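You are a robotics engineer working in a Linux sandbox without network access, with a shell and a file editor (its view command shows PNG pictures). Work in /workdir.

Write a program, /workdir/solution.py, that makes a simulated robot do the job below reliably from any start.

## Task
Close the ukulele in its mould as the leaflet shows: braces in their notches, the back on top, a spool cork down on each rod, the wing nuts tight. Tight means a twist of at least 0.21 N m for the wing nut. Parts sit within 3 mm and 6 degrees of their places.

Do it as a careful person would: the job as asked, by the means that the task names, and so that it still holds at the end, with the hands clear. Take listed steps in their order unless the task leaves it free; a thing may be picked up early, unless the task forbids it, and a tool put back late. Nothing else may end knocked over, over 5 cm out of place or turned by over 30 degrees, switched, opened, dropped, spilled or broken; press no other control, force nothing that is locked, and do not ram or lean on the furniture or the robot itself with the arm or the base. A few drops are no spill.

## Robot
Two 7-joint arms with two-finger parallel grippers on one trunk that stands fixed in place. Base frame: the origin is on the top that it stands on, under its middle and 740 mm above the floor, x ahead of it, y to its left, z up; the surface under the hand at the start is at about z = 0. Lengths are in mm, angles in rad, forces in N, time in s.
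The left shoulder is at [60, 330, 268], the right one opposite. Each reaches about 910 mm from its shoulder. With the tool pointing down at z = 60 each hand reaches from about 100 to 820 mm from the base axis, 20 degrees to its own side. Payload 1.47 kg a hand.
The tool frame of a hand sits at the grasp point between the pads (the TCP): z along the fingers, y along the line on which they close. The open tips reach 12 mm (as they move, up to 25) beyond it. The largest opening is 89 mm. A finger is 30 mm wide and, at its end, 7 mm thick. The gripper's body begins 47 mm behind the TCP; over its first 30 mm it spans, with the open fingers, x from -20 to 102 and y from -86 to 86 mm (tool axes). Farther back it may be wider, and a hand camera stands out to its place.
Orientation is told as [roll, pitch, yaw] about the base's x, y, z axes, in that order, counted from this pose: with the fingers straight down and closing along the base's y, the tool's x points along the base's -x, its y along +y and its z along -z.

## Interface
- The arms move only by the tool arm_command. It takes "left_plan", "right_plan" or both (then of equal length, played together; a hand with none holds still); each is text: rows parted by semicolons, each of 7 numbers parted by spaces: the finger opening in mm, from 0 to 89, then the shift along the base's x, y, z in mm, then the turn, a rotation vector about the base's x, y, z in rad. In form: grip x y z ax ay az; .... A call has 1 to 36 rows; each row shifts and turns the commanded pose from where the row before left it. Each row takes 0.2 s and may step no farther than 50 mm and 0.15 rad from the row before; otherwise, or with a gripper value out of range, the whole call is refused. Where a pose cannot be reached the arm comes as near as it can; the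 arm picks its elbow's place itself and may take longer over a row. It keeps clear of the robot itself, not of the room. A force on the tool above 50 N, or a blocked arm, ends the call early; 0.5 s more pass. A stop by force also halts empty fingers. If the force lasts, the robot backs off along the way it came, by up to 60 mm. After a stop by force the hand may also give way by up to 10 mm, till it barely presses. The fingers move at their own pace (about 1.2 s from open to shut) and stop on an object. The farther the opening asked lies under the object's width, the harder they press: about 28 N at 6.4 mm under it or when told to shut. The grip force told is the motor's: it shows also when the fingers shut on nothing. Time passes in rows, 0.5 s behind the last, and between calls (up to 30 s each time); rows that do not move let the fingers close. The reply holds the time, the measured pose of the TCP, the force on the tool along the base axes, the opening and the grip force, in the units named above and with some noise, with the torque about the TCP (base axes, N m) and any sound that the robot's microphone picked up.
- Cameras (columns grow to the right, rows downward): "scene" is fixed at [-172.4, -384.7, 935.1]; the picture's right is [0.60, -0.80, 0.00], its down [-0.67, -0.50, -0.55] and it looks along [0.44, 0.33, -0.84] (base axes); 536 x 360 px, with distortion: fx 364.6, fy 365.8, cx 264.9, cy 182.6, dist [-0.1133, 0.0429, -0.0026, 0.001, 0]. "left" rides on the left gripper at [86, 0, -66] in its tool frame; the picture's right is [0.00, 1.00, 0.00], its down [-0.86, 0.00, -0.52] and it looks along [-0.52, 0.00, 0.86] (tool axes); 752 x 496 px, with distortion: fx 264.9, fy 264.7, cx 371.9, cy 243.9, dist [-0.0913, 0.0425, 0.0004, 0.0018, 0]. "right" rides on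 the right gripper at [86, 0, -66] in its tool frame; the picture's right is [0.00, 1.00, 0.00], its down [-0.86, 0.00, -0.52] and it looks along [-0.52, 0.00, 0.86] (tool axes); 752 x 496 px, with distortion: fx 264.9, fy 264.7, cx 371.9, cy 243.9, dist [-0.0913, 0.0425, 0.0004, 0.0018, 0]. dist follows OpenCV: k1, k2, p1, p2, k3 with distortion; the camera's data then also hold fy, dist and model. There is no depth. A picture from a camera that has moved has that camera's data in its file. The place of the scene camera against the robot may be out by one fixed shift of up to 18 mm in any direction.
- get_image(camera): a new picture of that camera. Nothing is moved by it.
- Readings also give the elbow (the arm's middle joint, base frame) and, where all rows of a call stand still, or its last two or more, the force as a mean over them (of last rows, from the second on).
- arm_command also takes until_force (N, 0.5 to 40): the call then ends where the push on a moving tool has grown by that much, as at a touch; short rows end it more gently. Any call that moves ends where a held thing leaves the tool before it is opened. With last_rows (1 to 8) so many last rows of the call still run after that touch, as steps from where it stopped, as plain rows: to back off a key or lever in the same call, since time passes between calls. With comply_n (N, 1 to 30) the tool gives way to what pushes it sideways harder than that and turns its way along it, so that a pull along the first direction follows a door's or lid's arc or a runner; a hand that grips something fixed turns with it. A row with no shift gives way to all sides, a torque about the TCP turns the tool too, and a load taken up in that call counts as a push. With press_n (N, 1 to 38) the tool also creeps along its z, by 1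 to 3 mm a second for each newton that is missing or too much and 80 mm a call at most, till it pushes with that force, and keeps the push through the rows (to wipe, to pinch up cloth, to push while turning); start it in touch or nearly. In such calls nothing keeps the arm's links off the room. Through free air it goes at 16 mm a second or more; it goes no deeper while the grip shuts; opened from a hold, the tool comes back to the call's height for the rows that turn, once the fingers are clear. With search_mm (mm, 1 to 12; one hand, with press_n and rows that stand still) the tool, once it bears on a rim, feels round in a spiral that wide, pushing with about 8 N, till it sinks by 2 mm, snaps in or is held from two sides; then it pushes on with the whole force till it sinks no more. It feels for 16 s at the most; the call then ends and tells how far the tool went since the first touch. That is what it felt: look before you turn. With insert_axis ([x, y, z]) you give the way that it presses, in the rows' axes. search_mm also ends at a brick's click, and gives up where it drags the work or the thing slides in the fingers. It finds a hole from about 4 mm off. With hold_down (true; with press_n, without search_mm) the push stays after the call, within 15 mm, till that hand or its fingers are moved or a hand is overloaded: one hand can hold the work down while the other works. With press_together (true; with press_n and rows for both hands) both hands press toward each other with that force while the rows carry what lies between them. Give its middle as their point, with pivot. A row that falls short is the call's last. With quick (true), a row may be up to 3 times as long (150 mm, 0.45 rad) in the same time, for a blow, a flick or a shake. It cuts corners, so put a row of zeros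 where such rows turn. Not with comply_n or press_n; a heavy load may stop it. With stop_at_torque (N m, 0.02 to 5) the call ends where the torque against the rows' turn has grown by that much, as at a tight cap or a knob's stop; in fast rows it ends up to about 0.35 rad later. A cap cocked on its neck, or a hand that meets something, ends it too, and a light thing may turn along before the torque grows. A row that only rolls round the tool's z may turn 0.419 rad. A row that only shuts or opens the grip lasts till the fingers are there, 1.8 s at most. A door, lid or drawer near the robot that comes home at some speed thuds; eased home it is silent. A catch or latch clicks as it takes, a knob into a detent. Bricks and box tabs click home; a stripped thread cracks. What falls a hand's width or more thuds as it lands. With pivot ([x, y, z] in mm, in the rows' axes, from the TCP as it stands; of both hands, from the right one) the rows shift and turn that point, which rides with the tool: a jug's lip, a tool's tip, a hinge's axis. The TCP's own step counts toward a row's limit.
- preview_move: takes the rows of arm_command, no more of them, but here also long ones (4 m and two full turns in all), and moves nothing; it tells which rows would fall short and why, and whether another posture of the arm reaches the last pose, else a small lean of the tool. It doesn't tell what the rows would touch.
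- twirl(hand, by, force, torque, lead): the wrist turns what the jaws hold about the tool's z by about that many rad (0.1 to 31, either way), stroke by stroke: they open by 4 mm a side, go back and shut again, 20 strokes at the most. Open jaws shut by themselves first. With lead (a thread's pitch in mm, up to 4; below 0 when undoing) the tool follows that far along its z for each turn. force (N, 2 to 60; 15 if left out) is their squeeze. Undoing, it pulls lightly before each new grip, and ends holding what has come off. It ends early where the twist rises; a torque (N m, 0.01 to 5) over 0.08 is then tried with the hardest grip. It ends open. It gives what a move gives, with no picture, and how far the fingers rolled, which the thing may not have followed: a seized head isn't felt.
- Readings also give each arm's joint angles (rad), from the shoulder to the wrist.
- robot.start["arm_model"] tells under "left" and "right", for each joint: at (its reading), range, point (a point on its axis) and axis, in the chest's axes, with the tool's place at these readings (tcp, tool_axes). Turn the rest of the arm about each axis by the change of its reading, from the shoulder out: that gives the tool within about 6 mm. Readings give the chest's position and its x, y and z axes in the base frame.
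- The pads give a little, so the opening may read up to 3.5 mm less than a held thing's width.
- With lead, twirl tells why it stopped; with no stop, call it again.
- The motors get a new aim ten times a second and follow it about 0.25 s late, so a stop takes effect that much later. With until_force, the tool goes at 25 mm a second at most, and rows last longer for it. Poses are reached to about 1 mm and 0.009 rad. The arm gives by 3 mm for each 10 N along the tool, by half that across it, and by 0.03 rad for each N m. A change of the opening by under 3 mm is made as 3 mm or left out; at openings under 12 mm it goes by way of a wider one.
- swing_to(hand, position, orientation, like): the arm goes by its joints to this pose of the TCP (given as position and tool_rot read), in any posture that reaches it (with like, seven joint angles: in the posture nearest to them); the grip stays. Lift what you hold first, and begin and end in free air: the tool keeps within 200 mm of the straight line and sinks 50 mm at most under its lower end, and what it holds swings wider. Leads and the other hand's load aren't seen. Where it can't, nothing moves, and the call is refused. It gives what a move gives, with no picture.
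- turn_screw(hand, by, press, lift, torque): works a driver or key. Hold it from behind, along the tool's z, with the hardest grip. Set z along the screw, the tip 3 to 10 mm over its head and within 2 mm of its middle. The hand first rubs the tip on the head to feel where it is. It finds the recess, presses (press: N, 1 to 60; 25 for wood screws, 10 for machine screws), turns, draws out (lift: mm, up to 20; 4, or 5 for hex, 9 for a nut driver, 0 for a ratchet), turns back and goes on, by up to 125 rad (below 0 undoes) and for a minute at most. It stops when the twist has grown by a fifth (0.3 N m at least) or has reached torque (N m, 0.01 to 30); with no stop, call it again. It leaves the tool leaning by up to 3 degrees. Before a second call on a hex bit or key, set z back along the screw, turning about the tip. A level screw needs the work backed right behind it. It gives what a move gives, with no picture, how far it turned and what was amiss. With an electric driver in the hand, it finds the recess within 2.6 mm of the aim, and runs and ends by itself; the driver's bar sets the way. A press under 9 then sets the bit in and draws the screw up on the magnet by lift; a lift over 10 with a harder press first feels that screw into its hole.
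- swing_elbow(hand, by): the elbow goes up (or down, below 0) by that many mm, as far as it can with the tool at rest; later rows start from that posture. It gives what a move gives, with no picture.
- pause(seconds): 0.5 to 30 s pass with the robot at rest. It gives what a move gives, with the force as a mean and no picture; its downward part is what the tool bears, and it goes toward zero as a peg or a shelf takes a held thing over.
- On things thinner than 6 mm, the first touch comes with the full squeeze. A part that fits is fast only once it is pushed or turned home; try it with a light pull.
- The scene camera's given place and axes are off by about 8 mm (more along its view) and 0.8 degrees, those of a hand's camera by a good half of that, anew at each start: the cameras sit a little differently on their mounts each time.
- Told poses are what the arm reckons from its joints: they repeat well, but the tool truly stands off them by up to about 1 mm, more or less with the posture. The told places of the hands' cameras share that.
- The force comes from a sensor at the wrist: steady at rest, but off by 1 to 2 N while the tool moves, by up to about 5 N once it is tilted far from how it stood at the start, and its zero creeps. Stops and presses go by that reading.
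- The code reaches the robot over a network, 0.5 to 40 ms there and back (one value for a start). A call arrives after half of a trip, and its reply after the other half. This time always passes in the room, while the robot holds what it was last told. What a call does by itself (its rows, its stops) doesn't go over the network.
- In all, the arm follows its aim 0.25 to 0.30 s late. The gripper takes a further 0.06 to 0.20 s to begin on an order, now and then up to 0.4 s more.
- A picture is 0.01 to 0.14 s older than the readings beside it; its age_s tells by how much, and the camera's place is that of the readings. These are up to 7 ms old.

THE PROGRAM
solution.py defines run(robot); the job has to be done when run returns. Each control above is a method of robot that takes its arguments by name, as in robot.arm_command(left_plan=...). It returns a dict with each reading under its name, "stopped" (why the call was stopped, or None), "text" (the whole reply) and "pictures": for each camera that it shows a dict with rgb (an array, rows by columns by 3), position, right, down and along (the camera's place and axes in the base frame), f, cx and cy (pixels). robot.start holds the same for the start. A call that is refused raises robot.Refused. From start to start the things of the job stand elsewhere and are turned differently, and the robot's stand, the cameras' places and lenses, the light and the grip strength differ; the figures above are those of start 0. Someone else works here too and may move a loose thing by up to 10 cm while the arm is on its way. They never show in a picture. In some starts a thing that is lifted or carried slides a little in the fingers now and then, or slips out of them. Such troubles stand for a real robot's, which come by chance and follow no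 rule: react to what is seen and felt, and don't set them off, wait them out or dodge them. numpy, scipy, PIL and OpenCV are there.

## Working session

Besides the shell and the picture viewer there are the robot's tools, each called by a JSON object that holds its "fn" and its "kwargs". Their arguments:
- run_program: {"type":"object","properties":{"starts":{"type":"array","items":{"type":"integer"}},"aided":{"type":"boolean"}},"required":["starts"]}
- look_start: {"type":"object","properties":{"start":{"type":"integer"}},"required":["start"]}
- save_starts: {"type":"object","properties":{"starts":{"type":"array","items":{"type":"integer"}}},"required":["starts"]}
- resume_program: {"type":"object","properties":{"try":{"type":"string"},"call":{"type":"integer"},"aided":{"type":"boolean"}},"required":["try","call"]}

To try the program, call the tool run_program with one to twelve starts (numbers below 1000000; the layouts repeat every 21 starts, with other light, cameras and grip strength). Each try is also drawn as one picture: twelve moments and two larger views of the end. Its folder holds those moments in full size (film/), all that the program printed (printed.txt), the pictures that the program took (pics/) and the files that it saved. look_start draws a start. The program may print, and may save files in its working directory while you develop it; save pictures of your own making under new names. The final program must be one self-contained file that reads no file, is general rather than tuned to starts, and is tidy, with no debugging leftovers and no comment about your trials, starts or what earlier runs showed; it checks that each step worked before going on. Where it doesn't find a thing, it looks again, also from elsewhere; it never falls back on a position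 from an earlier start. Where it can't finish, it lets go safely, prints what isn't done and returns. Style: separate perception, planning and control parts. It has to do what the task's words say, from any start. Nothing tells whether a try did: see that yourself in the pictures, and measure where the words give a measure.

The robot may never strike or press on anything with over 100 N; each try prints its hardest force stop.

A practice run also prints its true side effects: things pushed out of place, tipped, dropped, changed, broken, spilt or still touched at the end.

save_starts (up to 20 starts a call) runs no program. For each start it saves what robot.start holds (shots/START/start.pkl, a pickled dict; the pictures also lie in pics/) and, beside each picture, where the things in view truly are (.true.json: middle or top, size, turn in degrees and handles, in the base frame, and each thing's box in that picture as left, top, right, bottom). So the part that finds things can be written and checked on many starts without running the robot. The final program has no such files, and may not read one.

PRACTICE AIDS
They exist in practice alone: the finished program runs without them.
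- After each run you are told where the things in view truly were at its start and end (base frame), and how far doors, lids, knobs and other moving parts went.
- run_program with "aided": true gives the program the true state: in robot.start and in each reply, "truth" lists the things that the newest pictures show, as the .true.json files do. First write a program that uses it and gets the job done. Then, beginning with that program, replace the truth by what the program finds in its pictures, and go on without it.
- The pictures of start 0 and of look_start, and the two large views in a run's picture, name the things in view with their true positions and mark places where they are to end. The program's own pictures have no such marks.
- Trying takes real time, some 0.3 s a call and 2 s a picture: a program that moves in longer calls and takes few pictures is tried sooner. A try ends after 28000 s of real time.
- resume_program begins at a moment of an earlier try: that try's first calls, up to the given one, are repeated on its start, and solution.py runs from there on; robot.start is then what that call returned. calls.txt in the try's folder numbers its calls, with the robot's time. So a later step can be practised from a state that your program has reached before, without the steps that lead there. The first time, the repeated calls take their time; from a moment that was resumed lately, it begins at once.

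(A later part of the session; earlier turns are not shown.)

```bash
cd /workdir && cat src/35_grid.py src/40_picture.py src/50_find.py src/52_check.py
```

```text
class Grid:
    """A regular grid over a rectangle of the bench."""

    def __init__(self, low, high, step):
        self.low, self.step = np.array(low, float), step
        xs, ys = (np.arange(a, b + step / 2, step) for a, b in zip(low, high))
        self.xy = np.stack(np.meshgrid(xs, ys, indexing='ij'), -1)
        self.shape = self.xy.shape[:2]

    def at(self, z):
        return np.dstack([self.xy, np.broadcast_to(z, self.shape)])

    def cell(self, points):
        index = np.rint((np.asarray(points)[..., :2] - self.low) / self.step).astype(int)
        return index[..., 0].clip(0, self.shape[0] - 1), index[..., 1].clip(0, self.shape[1] - 1)


# ======================================================================================
# Perception: pictures, and fitting shapes to them
# ======================================================================================

MAT = ((-0.14, 0.11), (-0.05, 0.05), (-0.9, 0.7))


@dataclass
class Camera:
    """What has been learnt about one hand's camera: how it sits on the tool and how the mat looks to it.

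    The frame turns what its arm reckons into poses that hold for both arms."""
    mount: np.ndarray = field(default_factory=CAMERA_IN_TOOL.copy)
    mat_colour: np.ndarray = field(default_factory=lambda: np.zeros(3))
    frame: np.ndarray = field(default_factory=lambda: np.eye(4))


class Picture:
    """One picture of a hand's camera, with the tool's told pose and what the robot itself hides."""

    def __init__(self, data, camera, tool, opening, robot_balls):
        self.camera, self.tool = camera, tool
        self.focus = np.array([data['f'], data.get('fy', data['f'])])
        self.middle = np.array([data['cx'], data['cy']])
        self.distortion = data.get('dist', np.zeros(5))
        self.rgb, self.opening, self.robot_balls = data['rgb'], opening, robot_balls
        self.develop()

    def develop(self):
        """Works out what shows, where the mat is, and the colours against the mat's near them."""
        self.clear = self.not_hidden()
        log = np.log(cv2.GaussianBlur(self.rgb.astype(np.float32), (0, 0), 0.6) + 12)
        log -= self.camera.mat_colour.astype(np.float32)
        mat = (likeness_to(MAT, cv2.GaussianBlur(log, (0, 0), 0.7)) > 0.5) & (self.clear > 0)
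        _, labels, stats, _ = cv2.connectedComponentsWithStats(
            cv2.morphologyEx(mat.astype(np.uint8), cv2.MORPH_OPEN, np.ones((2, 2), np.uint8)), connectivity=4)
        self.mat = (mat & (labels > 0) & (stats[:, cv2.CC_STAT_AREA] > 250)[labels]).astype(np.uint8)
        light, share = (cv2.resize(cv2.GaussianBlur(a[::4, ::4].astype(np.float32), (0, 0), 7), log.shape[1::-1])
                        for a in (log[..., 1] * self.mat, self.mat))
        self.log = ((log - (light / (share + 0.02))[..., None]) * 4096).astype(np.int16)

    @property
    def pose(self):
        return self.camera.frame @ self.tool @ self.camera.mount

    def pixels(self, points):
        """Where points of the camera's frame show; far outside the picture if they can't."""
        k1, k2, p1, p2, k3 = self.distortion
        n = points[..., :2] / np.maximum(points[..., 2:], 1.0)
        r2 = dot(n, n)[..., None]
        n, r2 = n * np.sqrt(np.minimum(1, 4 / (r2 + 1e-9))), np.minimum(r2, 4)
        skew = np.array([p2, p1])
        n = n * (1 + r2 * (k1 + r2 * (k2 + r2 * k3)) + 2 * dot(n, skew)[..., None]) + r2 * skew
        return self.middle + self.focus * n

    def project(self, points):
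        return self.pixels(carry(inverse(self.pose), points))

    def not_hidden(self):
        clear, opening = np.ones(self.rgb.shape[:2], np.uint8), self.opening
        clear[int(self.middle[1] + 0.76 * self.focus[1]):] = 0
        tip, from_tool = finger_reach(opening), inverse(self.camera.mount)
        for side in (1, -1):
            link = np.vstack([corners((-17, 17), (opening / 2 - 2, opening / 2 + 16), (tip - 36,)),
                              corners((-17, 17), (10, opening / 2 + 50), (tip - 72,))]) * (1, side, 1)
            for solid in (finger_box(opening, side), link):
                paint(clear, self.pixels(carry(from_tool, solid)), 0)
        for ball in self.robot_balls:
            middle = carry(inverse(self.pose), ball[:3])
            if middle[2] > ball[3]:
                paint(clear, self.pixels(middle + circle(ball[3] + 4) @ triad(middle, X)[:, ::-1].T), 0)
        return cv2.erode(clear, np.ones((5, 5), np.uint8), borderValue=0)

    def with_fingers(self):
        """The same picture with nothing counted as hidden."""
        bare = copy.copy(self)
        bare.clear = np.ones_like(self.clear)
        return bare

    def sample(self, image, pixels, outside=cv2.BORDER_REPLICATE):
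        pixels = np.asarray(pixels, np.float32)
        values = cv2.remap(image, pixels if pixels.ndim == 3 else pixels[None], None, cv2.INTER_LINEAR,
                           borderMode=outside)
        return values if pixels.ndim == 3 else values[0]

    def colours(self, pixels):
        return self.sample(self.log, pixels) / np.float32(4096)

    def shows(self, pixels):
        return self.sample(self.clear, pixels, cv2.BORDER_CONSTANT) > 0

    def likeness(self, colour, points):
        """How well the picture fits a colour at some points, and whether it shows them."""
        pixels = self.project(points)
        seen = self.shows(pixels)
        return (likeness_to(colour, self.colours(pixels)) * seen).astype(np.float32), seen


def likeness_to(colour, log, softness=(0.16, 0.04, 0.16)):
    red, green, blue = np.moveaxis(log, -1, 0)
    likeness = 1.0
    for value, (low, high), soft in zip((red - blue, green - (red + blue) / 2, green), colour, softness):
        likeness = likeness * np.clip(0.5 + np.minimum(value - low, high - value) / soft, 0, 1)
    return likeness


def paint(image, pixels, value):
    """Fills the convex hull of some pixels."""
    cv2.fillConvexPoly(image, cv2.convexHull(np.rint(pixels * 16).astype(np.int32)), value, shift=4)


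def within(hull, pixels):
    """Whether pixels lie in a convex polygon."""
    sides, offsets = np.roll(hull, -1, 0) - hull, pixels[:, None] - hull
    return (sides[:, 0] * offsets[..., 1] - sides[:, 1] * offsets[..., 0] >= 0).all(1)


def edge_points(shape, picture, T, spacing=2.5):
    """Points on the edges that a shape shows, at pose T in the camera's frame.

    Gives their places on the shape, their pixels, the outward directions there, and their tints."""
    def pixels_of(points):
        return picture.pixels(carry(T, points))

    rings = []
    for solid in shape.solids + shape.covers:
        points = carry(T, solid)
        flat = 100 * points[:, :2] / np.maximum(points[:, 2:], 1.0)
        rings.append(solid[cv2.convexHull(flat.astype(np.float32), returnPoints=False)[:, 0]])
    up = (picture.pose @ T)[2, :3]
    lines = [(line, tint) for line, tint in shape.lines if unit(np.cross(np.roll(line, -1, 0), line).sum(0)) @ up > 0.7]
    found = []
    for i, (ring, tint) in enumerate([(ring, shape.tint) for ring in rings[:len(shape.solids)]] + lines):
        ring = np.vstack([ring, ring[:1]])
        run = np.r_[0, np.cumsum(norm(np.diff(pixels_of(ring), axis=0)) + 1e-6)]
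        at = np.linspace(0, run[-1], int(np.clip(run[-1] / spacing, 8, 200)), endpoint=False) + 0.5
        points, before, after = (np.stack([np.interp(at + d, run, ring[:, k], period=run[-1]) for k in range(3)], -1)
                                 for d in (0, -1, 1))
        pixels, along = pixels_of(points), unit(pixels_of(after) - pixels_of(before))
        outward = along[:, ::-1] * (1, -1)
        keep = picture.shows(pixels)
        for j, other in enumerate(rings):
            if i < len(shape.solids) and j != i:
                keep &= ~within(pixels_of(other), pixels + outward)
        found.append((points[keep], pixels[keep], outward[keep], np.tile(tint, (keep.sum(), 1))))
    return [np.concatenate(column) for column in zip(*found)]


def edge_offsets(picture, pixels, outward, tints, reach):
    """How far outward of each pixel the tint falls off, and how steeply."""
    steps = np.arange(-reach - 2, reach + 2.1, 0.5)
    line = pixels[:, None] + outward[:, None] * steps[:, None]
    along = (outward[:, ::-1] * (1, -1))[:, None]
    profile = sum(dot(picture.colours(line + k * along), tints[:, None]) for k in (-1, 0, 1)) / 3
    fall = -2 * gaussian_filter1d(profile, 1.2, order=1, mode='nearest')
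    inner = fall[:, 1:-1]
    peaks = (inner >= fall[:, :-2]) & (inner > fall[:, 2:]) & picture.shows(line)[:, 1:-1] & (abs(steps[1:-1]) <= reach)
    merit = peaks * np.sqrt(inner.clip(0)) / (1 + (steps[1:-1] / reach) ** 2)
    rows, best = np.arange(len(pixels)), merit.argmax(1) + 1
    a, b, c = fall[rows, best - 1], fall[rows, best], fall[rows, best + 1]
    return steps[best] + 0.25 * (c - a) / np.maximum(2 * b - a - c, 1e-6), b * (merit.max(1) > 0)


def agreement(shape, picture, T):
    """The share of a shape's edges, at pose T, that the picture bears out; 0 if it shows too few."""
    _, pixels, outward, tints = edge_points(shape, picture, inverse(picture.pose) @ T)
    if len(pixels) < 12:
        return 0.0
    offset, steepness = edge_offsets(picture, pixels, outward, tints, 2)
    return float(np.mean(np.clip(steepness / 0.08, 0, 1) * np.clip(1.75 - abs(offset), 0, 1)))


def fit(shape, pictures, locate, spread, reaches, start=None):
    """Finds the values for which the shape's edges lie on those in the pictures.

    locate(values, picture) is the shape's pose in that camera's frame; the values are expected
    around zero with the given spread. Blur may move all edges a little outward or inward."""
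    spread = np.array(spread, float)
    values = np.zeros(len(spread)) if start is None else start
    for reach in reaches:
        slopes, misses, weights = [], [], []
        for picture in pictures:
            points, pixels, outward, tints = edge_points(shape, picture, locate(values, picture))
            if len(points) < 4:
                continue
            offset, steepness = edge_offsets(picture, pixels, outward, tints, reach)
            moved = [picture.pixels(carry(locate(values + step, picture), points)) for step in np.diag(spread) / 100]
            slopes.append(np.c_[100 * dot(np.array(moved) - pixels, outward).T, np.full(len(points), 0.3)])
            misses.append(offset)
            weights.append(np.clip((steepness - 0.02) / 0.08, 0, 1))
        if not slopes:
            break
        J, miss, weight = np.vstack(slopes), np.concatenate(misses), np.concatenate(weights)
        step = np.zeros(len(spread) + 1)
        for _ in range(5):
            w = 2 * weight / (1 + ((miss - J @ step) / (0.4 * reach)) ** 2) ** 2
            step = np.linalg.solve(J.T @ (J * w[:, None]) + np.eye(len(step)),
                                   J.T @ (w * miss) - np.r_[values / spread, 0])
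        values = values + step[:-1] * spread
    return values


# ======================================================================================
# Perception: the mould and the parts
# ======================================================================================

BOARD_COLOUR = ((0.55, 1.5), (-0.3, 0.15), (-2, 1))


def learn_mat_colour(camera, pictures):
    """The mat is the bluest colour that fills much of the pictures."""
    log = np.log(np.concatenate([cv2.blur(p.rgb, (4, 4))[::4, ::4][p.clear[::4, ::4] > 0] for p in pictures]) + 12.0)
    blue = log[:, 2] - log[:, 0]
    counts, bins = np.histogram(blue, np.arange(-0.5, 1, 0.01))
    counts = gaussian_filter1d(counts / len(blue), 2)
    peaks = np.flatnonzero((counts > 0.005) & (counts >= np.maximum(np.roll(counts, 1), np.roll(counts, -1))))
    camera.mat_colour = np.median(log[abs(blue - bins[peaks[-1]]) < 0.04], 0)
    for picture in pictures:
        picture.develop()


def peaks_of(score, least, apart, most):
    """The cells of the highest local maxima."""
    tops = np.argwhere((score > least) & (score >= cv2.dilate(score, np.ones((apart, apart), np.uint8))))
    kept = []
    for cell in tops[np.argsort(-score[tuple(tops.T)])][:200]:
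        if len(kept) < most and all(abs(cell - other).max() > apart / 2 for other in kept):
            kept.append(cell)
    return [tuple(cell) for cell in kept]


def outline_matches(likeness, seen, grid, outline, yaws, rim, least, most):
    """Places where an outline, filled, covers the colour while a rim around it doesn't.

    Gives (score, spot) pairs; a perfect match scores 1."""
    reach = int((norm(outline).max() + rim) / grid.step) + 2
    margin = 2 * int(rim / grid.step) + 1
    best, best_yaw = np.zeros(grid.shape, np.float32), np.zeros(grid.shape)
    for yaw in yaws:
        inside = np.zeros((2 * reach + 1,) * 2, np.uint8)
        corners_at = carry(turn(Z, yaw), outline)[:, 1::-1] / grid.step + reach
        cv2.fillPoly(inside, [np.rint(corners_at * 16).astype(np.int32)], 1, shift=4)
        around = cv2.dilate(inside, cv2.getStructuringElement(cv2.MORPH_ELLIPSE, (margin, margin))) - inside
        kernel = (inside / inside.sum() - around / around.sum()).astype(np.float32)
        score = cv2.filter2D(likeness + np.float32(0.3) * ~seen, -1, kernel, borderType=cv2.BORDER_REPLICATE)
        best_yaw[score > best], best = yaw, np.maximum(best, score)
    return [(best[cell], shift(*grid.xy[cell]) @ turn(Z, best_yaw[cell]))
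            for cell in peaks_of(best, least, 2 * int(12 / grid.step) + 1, most)]


def around(xy, radius, step):
    return Grid(np.array(xy[:2]) - radius, np.array(xy[:2]) + radius, step)


def find_mould(pictures):
    """The mould's pose, roughly, or None."""
    outline = np.array([(-112, -155, 0), (-112, 155, 0), (112, 155, 0), (112, -155, 0)], float)
    best, least = None, 0.5
    for picture in pictures:
        grid = around(place(picture.pose), 600, 5)
        likeness, seen = picture.likeness(BOARD_COLOUR, grid.at(BOARD_TOP))
        for _, spot in outline_matches(likeness, seen, grid, outline, np.radians(range(0, 180, 5)), 25, 0.35, 2):
            for guess in (spot, spot @ turn(Z, math.pi)):
                T = guess @ twist(fit(MOULD, [picture], lambda v, p: inverse(p.pose) @ guess @ twist(v),
                                      (15, 15, 8, 0.01, 0.01, 0.1), (14, 10, 6, 4, 2, 2)))
                belief = agreement(Shape([], WARM, MOULD.lines), picture, T)
                if belief > least:
                    best, least = shift(*place(T)[:2]) @ turn(Z, heading(T)), belief
    return best


def calibrate(camera, pictures, mould):
    """Fits a camera's place on its hand and the mould's pose, as that hand reckons it.

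    The fingers tell best where the camera sits, and the mould from several sides which way it looks."""
    tips = shift(z=finger_reach(pictures[0].opening))

    def mount(v):
        return tips @ twist(v) @ inverse(tips) @ camera.mount

    def fit_to_mould(spread, reaches):
        v = fit(MOULD, pictures, lambda v, p: inverse(p.tool @ mount(v[4:])) @ mould @ shift(*v[:3]) @ turn(Z, v[3]),
                spread, reaches)
        return mount(v[4:]), mould @ shift(*v[:3]) @ turn(Z, v[3])

    camera.mount, mould = fit_to_mould((6, 6, 0.01, 0.03, 3, 3, 5, 0.007, 0.007, 0.007), (14, 10, 6, 4, 3, 2))
    camera.mount = mount(fit(fingers(pictures[0].opening), [picture.with_fingers() for picture in pictures],
                             lambda v, p: inverse(mount(v)), (2, 2, 2, 1e-4, 1e-4, 1e-4), (6, 4, 3, 2, 2)))
    camera.mount, mould = fit_to_mould((2, 2, 2, 0.005, 0.003, 0.003, 0.003, 0.005, 0.005, 0.005), (4, 3, 2, 2))
    for picture in pictures:
        picture.develop()
    return mould


class Floor:
    """The mat and the flat tops over it, each an outline with its height, from the lowest up."""

    def __init__(self, tops=()):
        self.tops = [(outline[:, :2].astype(np.float32), height) for outline, height in tops]

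    def height(self, points):
        height = np.zeros(len(points))
        for outline, top in self.tops:
            height[[cv2.pointPolygonTest(outline, xy, False) > 0 for xy in points[:, :2].tolist()]] = top
        return height

    def level_spot(self, near):
        """The level frame on the top that lies under a pose."""
        return shift(*place(near)[:2], self.height(place(near)[None])[0]) @ turn(Z, heading(near))

    def spot(self, kind, near):
        """The frame under a part that has settled about there; a brace may lean from one top to another."""
        if kind not in BRACES:
            return self.level_spot(near)
        level = shift(*place(near)[:2]) @ turn(Z, heading(near))
        run = np.linspace(0.5, kind.length / 2, 40)
        behind, ahead = (self.height(carry(level, side * run[:, None] * X)) for side in (-1, 1))
        slopes = (ahead - behind[:, None]) / (run + run[:, None])
        middles = behind[:, None] + slopes * run[:, None]
        return level @ shift(z=middles.max()) @ turn(Y, -math.atan(slopes.flat[middles.argmax()]))


def refine(part, pictures, floor, reaches=(8, 5, 3, 2, 2)):
    """Moves a lying part to where the pictures show it."""
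    kind, rest = part.kind, part.kind.rests[part.rest]
    spread = (8, 8, 0.5, 0.04, 0.015, 0.2) if kind in BRACES else (8, 8, 0.4, 0.01, 0.01, 0.3)
    for stage in (reaches[:-2], reaches[-2:]):
        spot = floor.spot(kind, part.spot)
        values = fit(kind.shape, pictures, lambda v, p: inverse(p.pose) @ spot @ twist(v) @ rest, spread, stage)
        part.pose = spot @ twist(values) @ rest
    part.belief = np.mean([agreement(kind.shape, picture, part.pose) for picture in pictures]) - kind.doubts[part.rest]
    if kind in BRACES:  # a lean to one side is hard to tell, and the pads take it out anyway
        part.pose = part.pose @ turn(X, -values[3])
    return part


def seen_from_above(pictures, colour, points):
    """How well the pictures fit a colour at some points, and whether any shows them; steep views count most."""
    total = weights = 0.0
    for picture in pictures:
        likeness, seen = picture.likeness(colour, points)
        weight = seen * unit(place(picture.pose) - points)[..., 2] ** 12
        total, weights = total + weight * likeness, weights + weight
    return (total / np.maximum(weights, 1e-9)).astype(np.float32), weights > 0


def best_views(pictures, points, count):
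    """The nearest and steepest pictures that show the points, taken from different places."""
    def merit(picture):
        sight = place(picture.pose) - points.mean(0)
        return picture.shows(picture.project(points)).mean() ** 3 * unit(sight)[2] ** 3 / norm(sight)

    views = []
    for picture in sorted((picture for picture in pictures if merit(picture) > 0), key=merit, reverse=True):
        if all(norm(place(picture.pose) - place(view.pose)) > 40 for view in views):
            views.append(picture)
    return views[:count]


def brace_at(spot, pictures, height):
    """The kind of brace whose length fits a pale bar best, its spot, and a score."""
    run, matches = np.arange(-170.0, 171.0), []
    lines = [spot @ turn(Z, yaw) @ shift(0, side) for yaw in np.radians((-3, -1.5, 0, 1.5, 3)) for side in (-1.5, 0, 1.5)]
    (pale, shown), (left, _), (right, _) = (
        seen_from_above(pictures, BRACES[0].colour, np.array([carry(line, run[:, None] * X + (0, side, height))
                                                              for line in lines])) for side in (0, 9, -9))
    profiles = np.where(shown, np.clip(3 * (pale - np.minimum(left, right)) - 1, -1, 1), -0.3)
    for (line, profile), kind in itertools.product(zip(lines, profiles), BRACES):
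        scores = np.convolve(profile, np.ones(int(kind.length)), 'same') * (abs(run) < kind.length / 2)
        matches.append((kind, line @ shift(run[scores.argmax()]), scores.max()))
    return max(matches, key=lambda match: match[2])


def guesses_in(pictures, kind, grid, level, allowed):
    """For each likely place of such a part on a top of that level, its score and the ways it may lie there."""
    def matches(height, outline, yaws, rim, least):
        likeness, seen = seen_from_above(pictures, kind.colour, grid.at(level + height))
        return [(min(1, score / least / 2), spot) for score, spot in
                outline_matches(likeness, seen, grid, outline, np.radians(yaws), rim, least, 30) if allowed(place(spot))]

    if kind in BRACES:
        bar = convex_outline(corners((-40, 40), (-2.5, 2.5), (0,)))
        bars = [brace_at(spot, pictures, level + 12) for _, spot in matches(12, bar, range(0, 180, 4), 9, 0.25)]
        return [(score / like.length, [Part(like, spot @ rest, i) for i, rest in enumerate(like.rests)])
                for like, spot, score in sorted(bars, key=lambda bar: -bar[2]) if score > 0.5 * like.length]
    if kind is BRACE_REST:
        found, yaws = matches(4, convex_outline(kind.points), range(0, 180, 2), 14, 0.3)[:2], [0]
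    elif kind is BACK:
        found, yaws = matches(2, body_line(4, 0), range(0, 360, 6), 16, 0.35)[:2], [0, 180]
    elif kind is SPOOL:
        found, yaws = matches(14, circle(17), [0], 12, 0.4)[:10], range(0, 180, 30)
    else:
        found, yaws = matches(7, circle(14), [0], 12, 0.13)[:10], range(0, 360, 30)
    return [(score, [Part(kind, spot @ turn(Z, math.radians(yaw)) @ rest, i) for i, rest in enumerate(kind.rests)
                     for yaw in (yaws[:1] if kind is SPOOL and not i else yaws)]) for score, spot in found]


def overlaps(a, b):
    """Whether two findings stand for the same part."""
    if a.kind in BRACES and b.kind in BRACES:
        along, across = abs(carry(inverse(a.spot), place(b.spot))[:2])
        return along < a.kind.length / 2 + 30 and across < 8 and abs(a.spot[:3, 0] @ b.spot[:3, 0]) > 0.97
    return a.kind is b.kind and norm(place(a.pose) - place(b.pose)) < a.kind.length / 2


def find_parts(kind, pictures, grid, floor, level):
    """The parts of a kind (of any length, for braces) within a grid and on tops of about that level, surest first."""
    def allowed(point):
        return abs(floor.height(point[None])[0] - level) < 5

    found = []
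    for score, guesses in guesses_in(pictures, kind, grid, level, allowed):
        if any(overlaps(part, guesses[0]) for part in found):
            continue
        views = best_views(pictures, guesses[0].points + level * Z, 4)
        if not views:
            continue
        guesses = sorted((refine(guess, views[:3], floor, (6, 4, 2)) for guess in guesses), key=lambda g: -g.belief)
        views = sorted(views, key=lambda view: -agreement(guesses[0].kind.shape, view, guesses[0].pose))[:3]
        part = max((refine(guess, views, floor, (4, 3, 2, 2)) for guess in guesses[:4]), key=lambda g: g.belief)
        part.belief *= score
        if kind is BRACE_REST:
            part.pose = floor.level_spot(part.pose)
        if part.belief > 0.5 and not any(overlaps(other, part) for other in found):
            found.append(part)
    return sorted(found, key=lambda part: -part.belief)


# ======================================================================================
# Perception: closer looks
# ======================================================================================

def shows_enough(picture, part):
    return picture.shows(picture.project(part.points)).mean() > 0.3


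def seen_again(part, pictures, floor):
    """A lying part as close pictures show it, or None if it has gone. A nut may well lie otherwise than thought."""
    seen = refine(refine(replace(part), pictures[:1], floor), pictures, floor)
    if part.kind is NUT:
        here = place(part.spot)
        for other in find_parts(NUT, pictures, around(here, 45, 1), floor, here[2]):
            refine(other, pictures, floor, (3, 2, 2))
            if norm(place(other.spot) - here) < 25 and other.belief > seen.belief + 0.02:
                seen = other
    return seen if seen.belief > 0.35 and agreement(part.kind.shape, pictures[-1], seen.pose) > 0.3 else None


def in_fingers(held, picture):
    """The held part as a picture shows it; it may have slid and swivelled between the pads."""
    pads = shift(z=finger_reach(picture.opening) - 5)
    from_tool = inverse(picture.camera.mount)

    def slid(start, v):
        return pads @ twist((v[0], v[1], v[2], 0, v[3], 0)) @ inverse(pads) @ start

    def found_from(x):
        start = shift(x) @ held.pose
        T = slid(start, fit(held.kind.shape, [picture], lambda v, p: from_tool @ slid(start, v),
                            (2, 0.2, 0.5, 0.012), (10, 7, 5, 3, 3)))
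        return replace(held, pose=T, belief=agreement(held.kind.shape, picture, picture.pose @ from_tool @ T))

    return max(map(found_from, (0, -3, 3, -7, 7)), key=lambda part: part.belief - norm(place(part.pose) - place(held.pose)) / 100)


def in_seat(part, picture):
    """How well a picture bears out that a part sits about where it was put."""
    values = fit(part.kind.shape, [picture], lambda v, p: inverse(p.pose) @ part.pose @ twist(v),
                 (0.7, 0.7, 0.5, 0.003, 0.003, 0.01), (4, 3, 2))
    return agreement(part.kind.shape, picture, part.pose @ twist(values))
```

```bash
cd /workdir && cat src/55_bench.py src/60_space.py src/62_views.py src/64_grasps.py
```

```text
# ======================================================================================
# Perception: the bench
# ======================================================================================

LEVELS = np.array([5, 9, 15, 20, 28, 38, 50, 62, 73, 84, 92, 98, 106, 114, 123, 132, 143, 155, 167, 180, 205, 235, 275,
                   2000], np.float32)
TALLEST, WALL = LEVELS[-2:]


class Bench:
    """A map of how high things may stand. Each line of sight that ends on the mat proves its way free."""

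    def __init__(self, shoulders, robot_balls):
        self.grid = Grid((-250, -900), (900, 1100), 2.5)
        self.carved = np.full(self.grid.shape, TALLEST)
        self.mat_views = np.zeros(self.grid.shape, np.uint8)
        self.robot_room = np.concatenate([circle(ball[3] + 30, count=8) + ball[:3] for ball in robot_balls]
                                         + [corners((0, 520), (-450, 450), (0,))])
        for middle, radius, height in ([(s, 230, 155) for s in shoulders] + [(s, 85, 0) for s in shoulders]
                                       + [(CAMERA_POST[0], 65, 0)]):
            self.lower(circle(radius) + middle[:3], height)

    def cells(self, points):
        return (np.asarray(points)[:, 1::-1] - self.grid.low[::-1]) / self.grid.step

    def mask(self, polygon, margin=0.0):
        mask = np.zeros(self.grid.shape, np.uint8)
        cv2.fillPoly(mask, [np.rint(self.cells(polygon) * 16).astype(np.int32)], 1, shift=4)
        size = 2 * round(margin / self.grid.step) + 1
        return cv2.dilate(mask, cv2.getStructuringElement(cv2.MORPH_ELLIPSE, (size, size))) > 0

    def lower(self, polygon, height):
        mask = self.mask(polygon)
        self.carved[mask] = np.minimum(self.carved[mask], height)

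    def carve(self, picture):
        ground = picture.sample(picture.mat, picture.project(self.grid.at(0)), cv2.BORDER_CONSTANT)
        self.mat_views = cv2.add(self.mat_views, self.clear_sight(place(picture.pose), ground))

    def clear_sight(self, eye, ground):
        """Lowers the map to the lines of sight from an eye to the cells where it sees the ground."""
        ground = cv2.erode(ground * (norm(self.grid.xy - eye[:2]) < 1.8 * eye[2]), np.ones((2, 2), np.uint8))
        foot = self.cells(eye[None])[0]
        for z in np.r_[0, LEVELS[LEVELS < min(eye[2] - 40, TALLEST)]]:
            scale = 1 - z / eye[2]
            free = cv2.warpAffine(ground * 255, np.c_[scale * np.eye(2), (1 - scale) * foot], ground.shape[::-1])
            self.carved[(free > 200) & (self.carved > z)] = z
        return ground

    def mat_outline(self):
        seen = cv2.morphologyEx((self.mat_views > 0).astype(np.uint8), cv2.MORPH_OPEN, np.ones((3, 3), np.uint8))
        _, labels, stats, _ = cv2.connectedComponentsWithStats(seen)
        areas = stats[1:, cv2.CC_STAT_AREA]
        large = np.r_[False, areas > 0.1 * areas.max(initial=0)][labels]
        return convex_outline(np.vstack([self.grid.at(0)[large], circle(10)]))

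    def take_out(self, part, pictures):
        """Clears a part's own lump from the map; from now on its model stands for it."""
        for polygon, _ in footprints(part):
            mask = self.mask(polygon, 5)
            self.carved[mask] = 0
            for picture in pictures if part.kind is BACK else ():
                flat = mask & (picture.likeness(BACK.colour, self.grid.at(0))[0] > 0.5)
                self.clear_sight(place(picture.pose), flat.astype(np.uint8))

    def lean_leaflet_back(self, heights, mould):
        """The leaflet behind the mould leans away from its foot, farther than sight lines to the mat can prove."""
        behind = self.mask(convex_outline(carry(mould, LEAFLET_GROUND)))
        rise = LEAFLET_SLOPE * self.grid.xy[..., 0]
        foot = np.where(behind, cv2.dilate(heights, np.ones((1, 7), np.uint8)) - rise, np.inf)
        heights[behind] = np.minimum(heights, np.minimum.accumulate(foot, 0) + rise)[behind]

    def heights(self, mould, parts):
        """The map with the walls, the mould and the given parts in it.

        The bench stands against walls ahead and on the right; it is open behind and adjoins another on the left."""
        mat = self.mat_outline()
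        heights = self.carved.copy()
        if mould is not None:
            heights[self.mask(convex_outline(carry(mould, BOARD)), 5)] = 0
        heights = cv2.morphologyEx(heights, cv2.MORPH_OPEN, np.ones((3, 3), np.uint8))
        if mould is not None:
            self.lean_leaflet_back(heights, mould)
        heights[self.grid.xy[..., 0] < mat[:, 0].min() + 10] = 0
        room = convex_outline(np.vstack([mat, mat - 500 * X, mat + 420 * Y, self.robot_room]))
        heights[~self.mask(room)] = WALL
        stamps = [stamp for part in parts for stamp in footprints(part)]
        if mould is not None:
            heights[self.mask(convex_outline(carry(mould, BOARD * (0.99, 0.993, 1))))] = BOARD_TOP
            heights[self.mask(carry(mould, body_line(3, 0)))] = RIM
            heights[self.mask(carry(mould, body_line(-11, 0)))] = BODY_FLOOR
            stamps += [(carry(mould, solid), top) for solid, top in MOULD_FITTINGS]
        for polygon, top in stamps:
            mask = self.mask(polygon)
            heights[mask] = np.maximum(heights[mask], top)
        return heights


def convex_outline(points):
    return points[cv2.convexHull(points[:, :2].astype(np.float32), returnPoints=False)[:, 0]]


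def footprints(part):
    """Outlines from above, each with its height, that cover a part."""
    shape = part.kind.shape
    outlines = [convex_outline(carry(part.pose, solid)) for solid in shape.solids + shape.covers]
    outlines += [carry(part.pose, line) for line, _ in shape.lines if not shape.solids]
    tops = [carry(part.pose, points)[:, 2].max() for points in shape.solids + shape.covers + [l for l, _ in shape.lines]]
    return list(zip(outlines, tops))


# ======================================================================================
# Planning: free space and arm motions
# ======================================================================================

class Space:
    """Distances to the things on the bench, from a map of their heights."""

    def __init__(self, grid, heights):
        self.grid = grid
        self.sideways = np.stack([
            np.maximum(cv2.distanceTransform((heights <= below).astype(np.uint8), cv2.DIST_L2, 5).clip(0, 500) - 0.5, 0)
            for below in np.r_[0, LEVELS[:-1]]], -1) * grid.step

    def clearance(self, points):
        above = np.maximum(points[..., 2:] - LEVELS, 0)
        return np.sqrt((self.sideways[self.grid.cell(points)] ** 2 + above ** 2).min(-1))


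def ball_gaps(a, a_radii, b, b_radii):
    """The narrowest gap between two sets of balls."""
    squares = dot(a, a)[..., :, None] + dot(b, b)[..., None, :] - 2 * a @ transposed(b)
    return (np.sqrt(np.maximum(squares, 0)) - a_radii[:, None] - b_radii).min((-1, -2))


class Mover:
    """Plans collision-free motions for one arm while the other one stands still."""

    SWING_MARGIN = 22.0
    JOINT_WEIGHTS = np.array([1.0, 1.0, 1.0, 0.8, 0.6, 0.6, 0.3])

    def __init__(self, arm, joints, space, other_balls):
        self.arm, self.joints, self.space = arm, joints, space
        self.others = np.vstack([CAMERA_POST, CAMERA_BOOM, other_balls + (0, 0, 0, 8)])

    def tool_gap(self, T, balls):
        """The gap between balls that ride on the tool and the things on the bench."""
        points = balls[:, :3] @ transposed(T[..., :3, :3]) + T[..., None, :3, 3]
        above_bench = np.where(balls[:, 3] > BLADE, points[..., 2], np.inf)
        return (np.minimum(self.space.clearance(points), above_bench) - balls[:, 3]).min(-1)

    def arm_gap(self, q, balls):
        """The gap between the arm's links and the bench, and between the robot's parts."""
        middles, T = self.arm.balls(q)
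        radii, link = ARM_BALLS[:, 4], self.arm.ball_links
        tool = balls[:, :3] @ transposed(T[..., :3, :3]) + T[..., None, :3, 3]
        moving, low, high = link > 1, link <= 2, link >= 5
        everything = np.concatenate([middles[..., moving, :], tool], -2)
        front = np.concatenate([middles[..., high, :], tool], -2)
        return np.min([
            (np.minimum(self.space.clearance(middles[..., moving, :]), middles[..., moving, 2]) - radii[moving]).min(-1),
            ball_gaps(everything, np.r_[radii[moving], balls[:, 3]], self.others[:, :3], self.others[:, 3]),
            ball_gaps(front, np.r_[radii[high], balls[:, 3]], middles[..., low, :], radii[low]),
            ball_gaps(tool, balls[:, 3], middles[..., link == 3, :], radii[link == 3]),
            ball_gaps(tool, balls[:, 3], middles[..., link == 5, :], radii[link == 5]) + 15], 0)

    def gap(self, q, balls):
        return np.minimum(self.arm_gap(q, balls), self.tool_gap(self.arm.forward(q), balls))

    def travel(self, q0, q1):
        return norm((q1 - q0) * self.JOINT_WEIGHTS)

    def awkwardness(self, q):
        """Low for postures with the elbow up, the wrist untwisted and the joints off their limits."""
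        elbow = self.arm.balls(q)[0][..., 13, 2]
        room = np.minimum(q - self.arm.limits[:, 0], self.arm.limits[:, 1] - q)
        return (0.6 * abs(q[..., 2]) + 0.5 * abs(q[..., 4]) + (565 - elbow) / 250
                + 3 * np.maximum(0.4 - room, 0).sum(-1))

    def postures(self, poses, balls, roll=0.0, margin=10.0):
        """The postures at the first pose from which the arm can follow all poses, best first.

        At the last pose the wrist must also be free to roll on by the given angle."""
        q = cost = None
        for T in reversed(poses):
            options = self.arm.postures(T)
            if q is None and roll:
                options = options[abs(options[:, 6] + self.arm.roll_sign * roll) < self.arm.limits[6, 1] - 0.25]
            own = self.awkwardness(options) / len(poses)
            if q is not None and len(options):
                jumps = abs(options[:, None] - q).max(-1)
                own = own + np.where(jumps < 0.6, cost + 0.5 * jumps, np.inf).min(1)
            best = np.argsort(own)[:60]
            best = best[np.isfinite(own[best])]
            if not len(best):
                return np.zeros((0, 7)), np.zeros(0)
            gap = self.arm_gap(options[best], balls)
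            keep = gap > margin
            q, cost = options[best][keep], (own[best] + np.interp(gap, (10, 18, 32), (1, 0.4, 0)))[keep]
            if not len(q):
                break
        order = np.argsort(cost)
        return q[order], cost[order]

    def swing_is_free(self, q0, q1, balls, margin):
        share = np.linspace(0, 1, 3 + int(self.travel(q0, q1) / 0.04))[:, None]
        q = q0 + share * (q1 - q0)
        path = self.arm.forward(q)[:, :3, 3]
        off_line = norm(path - path[0] - share * (path[-1] - path[0])).max()
        sink = min(path[0, 2], path[-1, 2]) - path[:, 2].min()
        if off_line > 170 or sink > 35:
            return False
        return bool((self.gap(q[1:-1:4], balls) > margin).all() and (self.gap(q[1:-1], balls) > margin).all())

    def route(self, q0, q1, balls, rng, caution=0):
        """Postures that lead from q0 to q1 by swings of the joints, or None (a lazy road map).

        With caution (1, 2, ...) it does not go the direct way, and passes higher."""
        margin = min(self.SWING_MARGIN, self.gap(np.array([q0, q1]), balls).min() - 2)
        if not caution and self.swing_is_free(q0, q1, balls, margin):
            return [q1]
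        for spread in (0.15, 0.35, 0.7, 1.0):
            share = np.clip(rng.random((250, 1)) + spread * rng.normal(size=(250, 7)) / 2, 0, 1)
            q = q0 + share * (q1 - q0) + spread * rng.normal(size=(250, 7)) * (0.7, 1, 0.7, 1, 0.7, 1, 0.3)
            q = np.clip(q, self.arm.limits[:, 0] + 0.2, self.arm.limits[:, 1] - 0.2)
            x, _, z = self.arm.forward(q)[:, :3, 3].T
            q = np.vstack([q0, q1, q[(self.gap(q, balls) > self.SWING_MARGIN + 10) & (x > -150) & (z > 130 + 40 * caution)
                                     & (z < 650)]])
            lengths = self.travel(q, q[:, None]) ** 1.5 + 1.0
            lengths[0, 1] = lengths[1, 0] = np.inf
            proven = set()
            for _ in range(250):
                before = dijkstra(lengths, indices=1, return_predecessors=True)[1]
                if before[0] < 0:
                    break
                path = [0]
                while path[-1] != 1:
                    path.append(before[path[-1]])
                for a, b in zip(path, path[1:]):
                    if (a, b) not in proven and not self.swing_is_free(q[a], q[b], balls, margin):
                        lengths[a, b] = lengths[b, a] = np.inf
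                        break
                    proven.add((a, b))
                else:
                    return list(q[path[1:]])
        return None


# ======================================================================================
# Planning: where to look from, and where to wait
# ======================================================================================

def viewing(eye, target, yaw):
    """The tool pose that has the camera at the eye, with the clear part of its picture on the target."""
    sight = unit(np.asarray(target, float) - eye)
    T = pose(R=spin(unit(np.cross(sight, Z)), math.acos(-sight[2]))) @ tool_pose((0, 0, 0), yaw, 0.26)
    return shift(*(eye - carry(T, place(CAMERA_IN_TOOL)))) @ T


def views_of(target, eye, yaw):
    """Tool poses that show a target, each with a cost for how far it strays from the wanted eye and yaw."""
    steps = [(0, 0, 0), (0, 0, 90)] + [step for radius in (70, 150, 260) for step in circle(radius, count=6)]
    return [(norm(np.array(step)) / 120 + abs(turned) / 1.5, viewing(np.add(eye, step), target, yaw + turned))
            for step in steps for turned in np.radians((0, 40, -40, 90, -90, 180))]


def survey_plan(mould, again):
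    """Targets, eyes and yaws that cover the bench around the mould; they differ each time.

    The first time some views look in from outside, over the things that stand around; later at the mould's sides."""
    height, aside, yaw = (430, 0, 0.0) if not again else (350, 100 * (again % 2), 0.9 * again)
    views = []
    for row, y in enumerate(range(aside - 420, aside + 421, 210)):
        columns = [(-220, yaw + math.pi / 2 * (-1) ** row), (60, yaw)] + [(230, yaw)] * (y < -100)
        views += [((x, y, 0), (x - 40 * (x > 100), y, height), turned) for x, turned in columns[::(-1) ** row]]
    if again:
        views += [((x / 2, y / 2, 0), (x, y, 300), yaw) for x, y in ((130, 150), (-160, 150), (-160, -170), (130, -170))]
    else:
        views.insert(0, ((0, -600, 0), (0, -660, 400), 0))
        views.insert(7, ((290, -130, 0), (330, -130, 410), math.pi))
        views += [((40, 560, 0), (40, 620, 400), 0), ((290, 170, 0), (330, 170, 410), math.pi)]
    return [(place(mould) + target, place(mould) + eye, turned) for target, eye, turned in views]


def waiting_postures(mover):
    """Postures with the hand drawn in, all round the arm's foot."""
    found = []
    for radius, azimuth in itertools.product((260, 380), np.radians(range(-150, 180, 30))):
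        where = shift(*mover.arm.points[0]) @ turn(Z, azimuth) @ shift(radius, 0, 130)
        found += list(mover.postures([tool_pose(place(where), azimuth + math.pi)], OPEN_TOOL)[0][:1])
    return np.array(found).reshape(-1, 7)


# ======================================================================================
# Planning: grasps
# ======================================================================================

FALLS_UPRIGHT, FALLS_TIPPED = 28, 108  # tilts at which a nut is let go; laid level, it would roll about
NUT_ROLL = 4.4  # how far the wrist has to be able to turn over a nut


@dataclass(eq=False)
class Grasp:
    """The tool's pose in a part's frame, the part's width there, and the opening to come with.

    Its use tells what it is good for besides carrying: to 'seat' the part, to 'stand' it up, or to 'pass' it
    to the other hand; one that is to 'slide' the part only touches it. The tool sinks so much farther, till it touches."""
    tool: np.ndarray
    width: float
    opening: float
    cost: float
    use: str = 'carry'
    sink: float = 0.0


def pinch(x, y, low, yaw, pitch, width):
    """The tool pose whose finger tips, shut on that width, meet over (x, y) and end at the height low."""
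    lean, toward_corner = tool_pose((0, 0, 0), yaw, pitch), np.clip(pitch * 30, -11, 11)
    tip = carry(lean, (-toward_corner, 0, finger_reach(width)))
    return shift(*((x, y, low + (15 - abs(toward_corner)) * abs(math.sin(pitch))) - tip)) @ lean


BY_THE_HUB = Grasp(pinch(0, 0, 2.5, 0, 0, 13), 13, 42, 0)  # opened so far, the fingers pass round a nut's wings


def standing_grasps(rest):
    """The ways to take a nut by its wing tips so that the tool can tip it upright.

    The tool leans toward the wings, whose edges then lie in the low corners of the pads; the camera may be
    on either side. At a rolled nut the tool rolls half as far. Fingers that have to get very low feel for the mat."""
    lying, quarter = NUT.rests[rest], math.pi / 2
    if rest > TIPPED:
        tool = shift(0, -12, 5.4) @ turn(Y, -math.asin(lying[2, 0]) / 2) @ pinch(0, 0, 0, quarter, 0, 32.6)
        return [Grasp(inverse(lying) @ tool, 32.6, 47, 0, 'stand', sink=3.5)]
    edges, found = carry(lying, 12.3 * Z)[1], []
    for pitch, (rank, opening) in itertools.product(PITCHES[rest], enumerate((47, 42))):
        tool = pinch(0, edges + (AHEAD * abs(pitch) if pitch else -8), 1.3 * (rest == LYING), quarter * (-1 if pitch > 0 else 1), pitch, 32.6)
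        found.append(Grasp(inverse(lying) @ tool, 32.6, opening, abs(pitch) + 0.3 * rank, 'stand', 3.5 * (rest == TIPPED)))
    return found


PITCHES = {LYING: (0, -0.25, -0.5, 0.45, 0.7, 0.95), TIPPED: (1.08, 0.95, -0.66)}
AHEAD = 3.6


@functools.cache
def grasps_of(kind, rest):
    """The ways to take a part that lies in one of its rests."""
    found, quarter = [], math.pi / 2
    upright, leaning, steep = (0,), (0.15, 0.3, -0.15, -0.3), (0.55, -0.5, 0.8)
    any_pitch = upright + leaning + steep

    def add(use, x, y, low, yaws, pitches, width, rooms, cost=0.0):
        for yaw, pitch, (rank, room) in itertools.product(yaws, pitches, enumerate(rooms)):
            tool = inverse(kind.rests[rest]) @ pinch(x, y, low, yaw, pitch, width)
            found.append(Grasp(tool, width, round(width + room), cost + 2.5 * abs(pitch) + 0.3 * rank, use))

    if kind in BRACES:
        end = kind.length / 2
        for x, (low, cost) in itertools.product((0, 12, -12, end - 30, 30 - end, end - 12, 12 - end),
                                                ((1.5, 0), (4, 1)) if rest else ((3, 0), (6.5, 0.6))):
            if rest:
                add('pass' if abs(x) > 14 else 'carry', x, 0, low, (0, math.pi), any_pitch, 13, (17, 9), cost + 0.5)
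            else:
                add('seat' if abs(x) < 15 else 'carry', x, 0, low, (0, math.pi), upright + leaning, 7, (17, 9), cost + abs(x) / 30)
                add('carry', x, 0, low, (0, math.pi), steep, 7, (17, 9), cost + abs(x) / 30)
    elif kind is BACK:
        add('seat', 0, -8.5, 8, (quarter, -quarter), any_pitch, 22, (22,))
    elif kind is SPOOL:
        add('seat', 0, 0, 4, (0,), upright + leaning + steep[:2], 37, (18, 10))
        add('carry', 0, 0, 4, (0,), steep[2:], 37, (18, 10))
    elif rest == UPRIGHT:
        add('seat', 0, 0, 10.3, (0, math.pi), upright, 2.6, (19,))
        add('carry', 0, 0, 10, (0, math.pi), leaning + steep, 2.6, (19,))
        add('carry', 0, 0, 7, (quarter, -quarter), any_pitch, 32.6, (14,), 0.5)
    else:
        found += standing_grasps(rest)
        add('carry', 0, 0, 1.3, (0, math.pi), any_pitch, 16.8, (14, 9), 0.3)
        for yaw in np.radians(range(0, 360, 10)):
            points = carry(turn(Z, -yaw) @ kind.rests[rest], kind.points)
            a, b = points[points[:, 1].argmin()], points[points[:, 1].argmax()]
            width, skew = b[1] - a[1], abs(b[0] - a[0])
            for slack in (0, 1, -1) if skew < 0.65 * width else ():
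                x, y, _ = carry(turn(Z, yaw), (a + b) / 2 + slack * (12.5 - skew / 2) * X)
                add('carry', x, y, 1.3, (yaw,), any_pitch if not slack else upright + leaning, width, (14, 9),
                    0.2 + 2 * skew / width + 0.3 * abs(slack))
    return found


@functools.cache
def slides_of(kind, rest, ahead):
    """The ways in which the shut fingers can slide a brace: they push it ahead (1 or -1) by its end, or lie on it."""
    top, quarter, found = carry(kind.rests[rest], kind.points)[:, 2].max(), math.pi / 2, []

    def add(tool, cost, sink):
        found.append(Grasp(inverse(kind.rests[rest]) @ tool, 0, 0, cost, 'slide', sink))

    for y, low, yaw in itertools.product((0, 7, -7, 10, -10, 13, -13), (2, 5.5, 9.6), (quarter, -quarter)):
        if ahead and low < top - 3:
            add(pinch(-ahead * (kind.length / 2 + 12), y, low, yaw, 0, 0), 2 + abs(y) / 15 + low / 10, 0)
    for x, y, yaw, roll in itertools.product((0, 1, -1), {0, 5 * rest, -5 * rest}, (0, math.pi), np.arange(-3, 4) * 0.23):
        edge = shift(0, math.copysign(6.5, roll) if roll else 3.5) @ pinch(0, 0, 0, 0, 0, 0)
        add(shift(x * (kind.length / 2 - 20), y, top) @ turn(Z, yaw) @ turn(X, roll) @ edge, 8 + abs(roll) + abs(y) / 5, 4)
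    return found


@functools.cache
def receiving_grasps(kind, given):
    """The ways in which the other hand can take a brace by its sides, that is held by its edges."""
    given_x = place(given.tool)[0]
    x = given_x - math.copysign(46, given_x) if abs(given_x) < 46 else 0
    return [Grasp(turn(X, flip) @ shift(z=-6.5) @ pinch(x, 0, 3, yaw, 0, 7), 7, 30, 0)
            for flip in (0, math.pi) for yaw in (0, math.pi)]


def landing(kind, rest, grasp):
    """The pose over a spot in which a held part is let go, and the rest into which it falls from there."""
    if kind is not NUT or rest == UPRIGHT:
        return kind.rests[rest], rest
    if grasp.use == 'stand':
        return shift(0, -6.5) @ turn(X, math.radians(FALLS_UPRIGHT)) @ shift(0, 6.5), UPRIGHT
    return nut_on_its_side(FALLS_TIPPED), TIPPED


def part_balls(part):
    """Balls that cover a part."""
    points = part.kind.points
    if part.kind in BRACES:
        points = np.linspace(-X, X, 15) * part.kind.length / 2
    elif len(points) > 30:
        points = points[::len(points) // 24]
    return np.c_[carry(part.pose, points), np.full(len(points), BLADE if part.kind in BRACES else 2)]


def laden_balls(kind, grasp, opening):
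    return np.vstack([tool_balls(opening), part_balls(Part(kind, inverse(grasp.tool)))])
```

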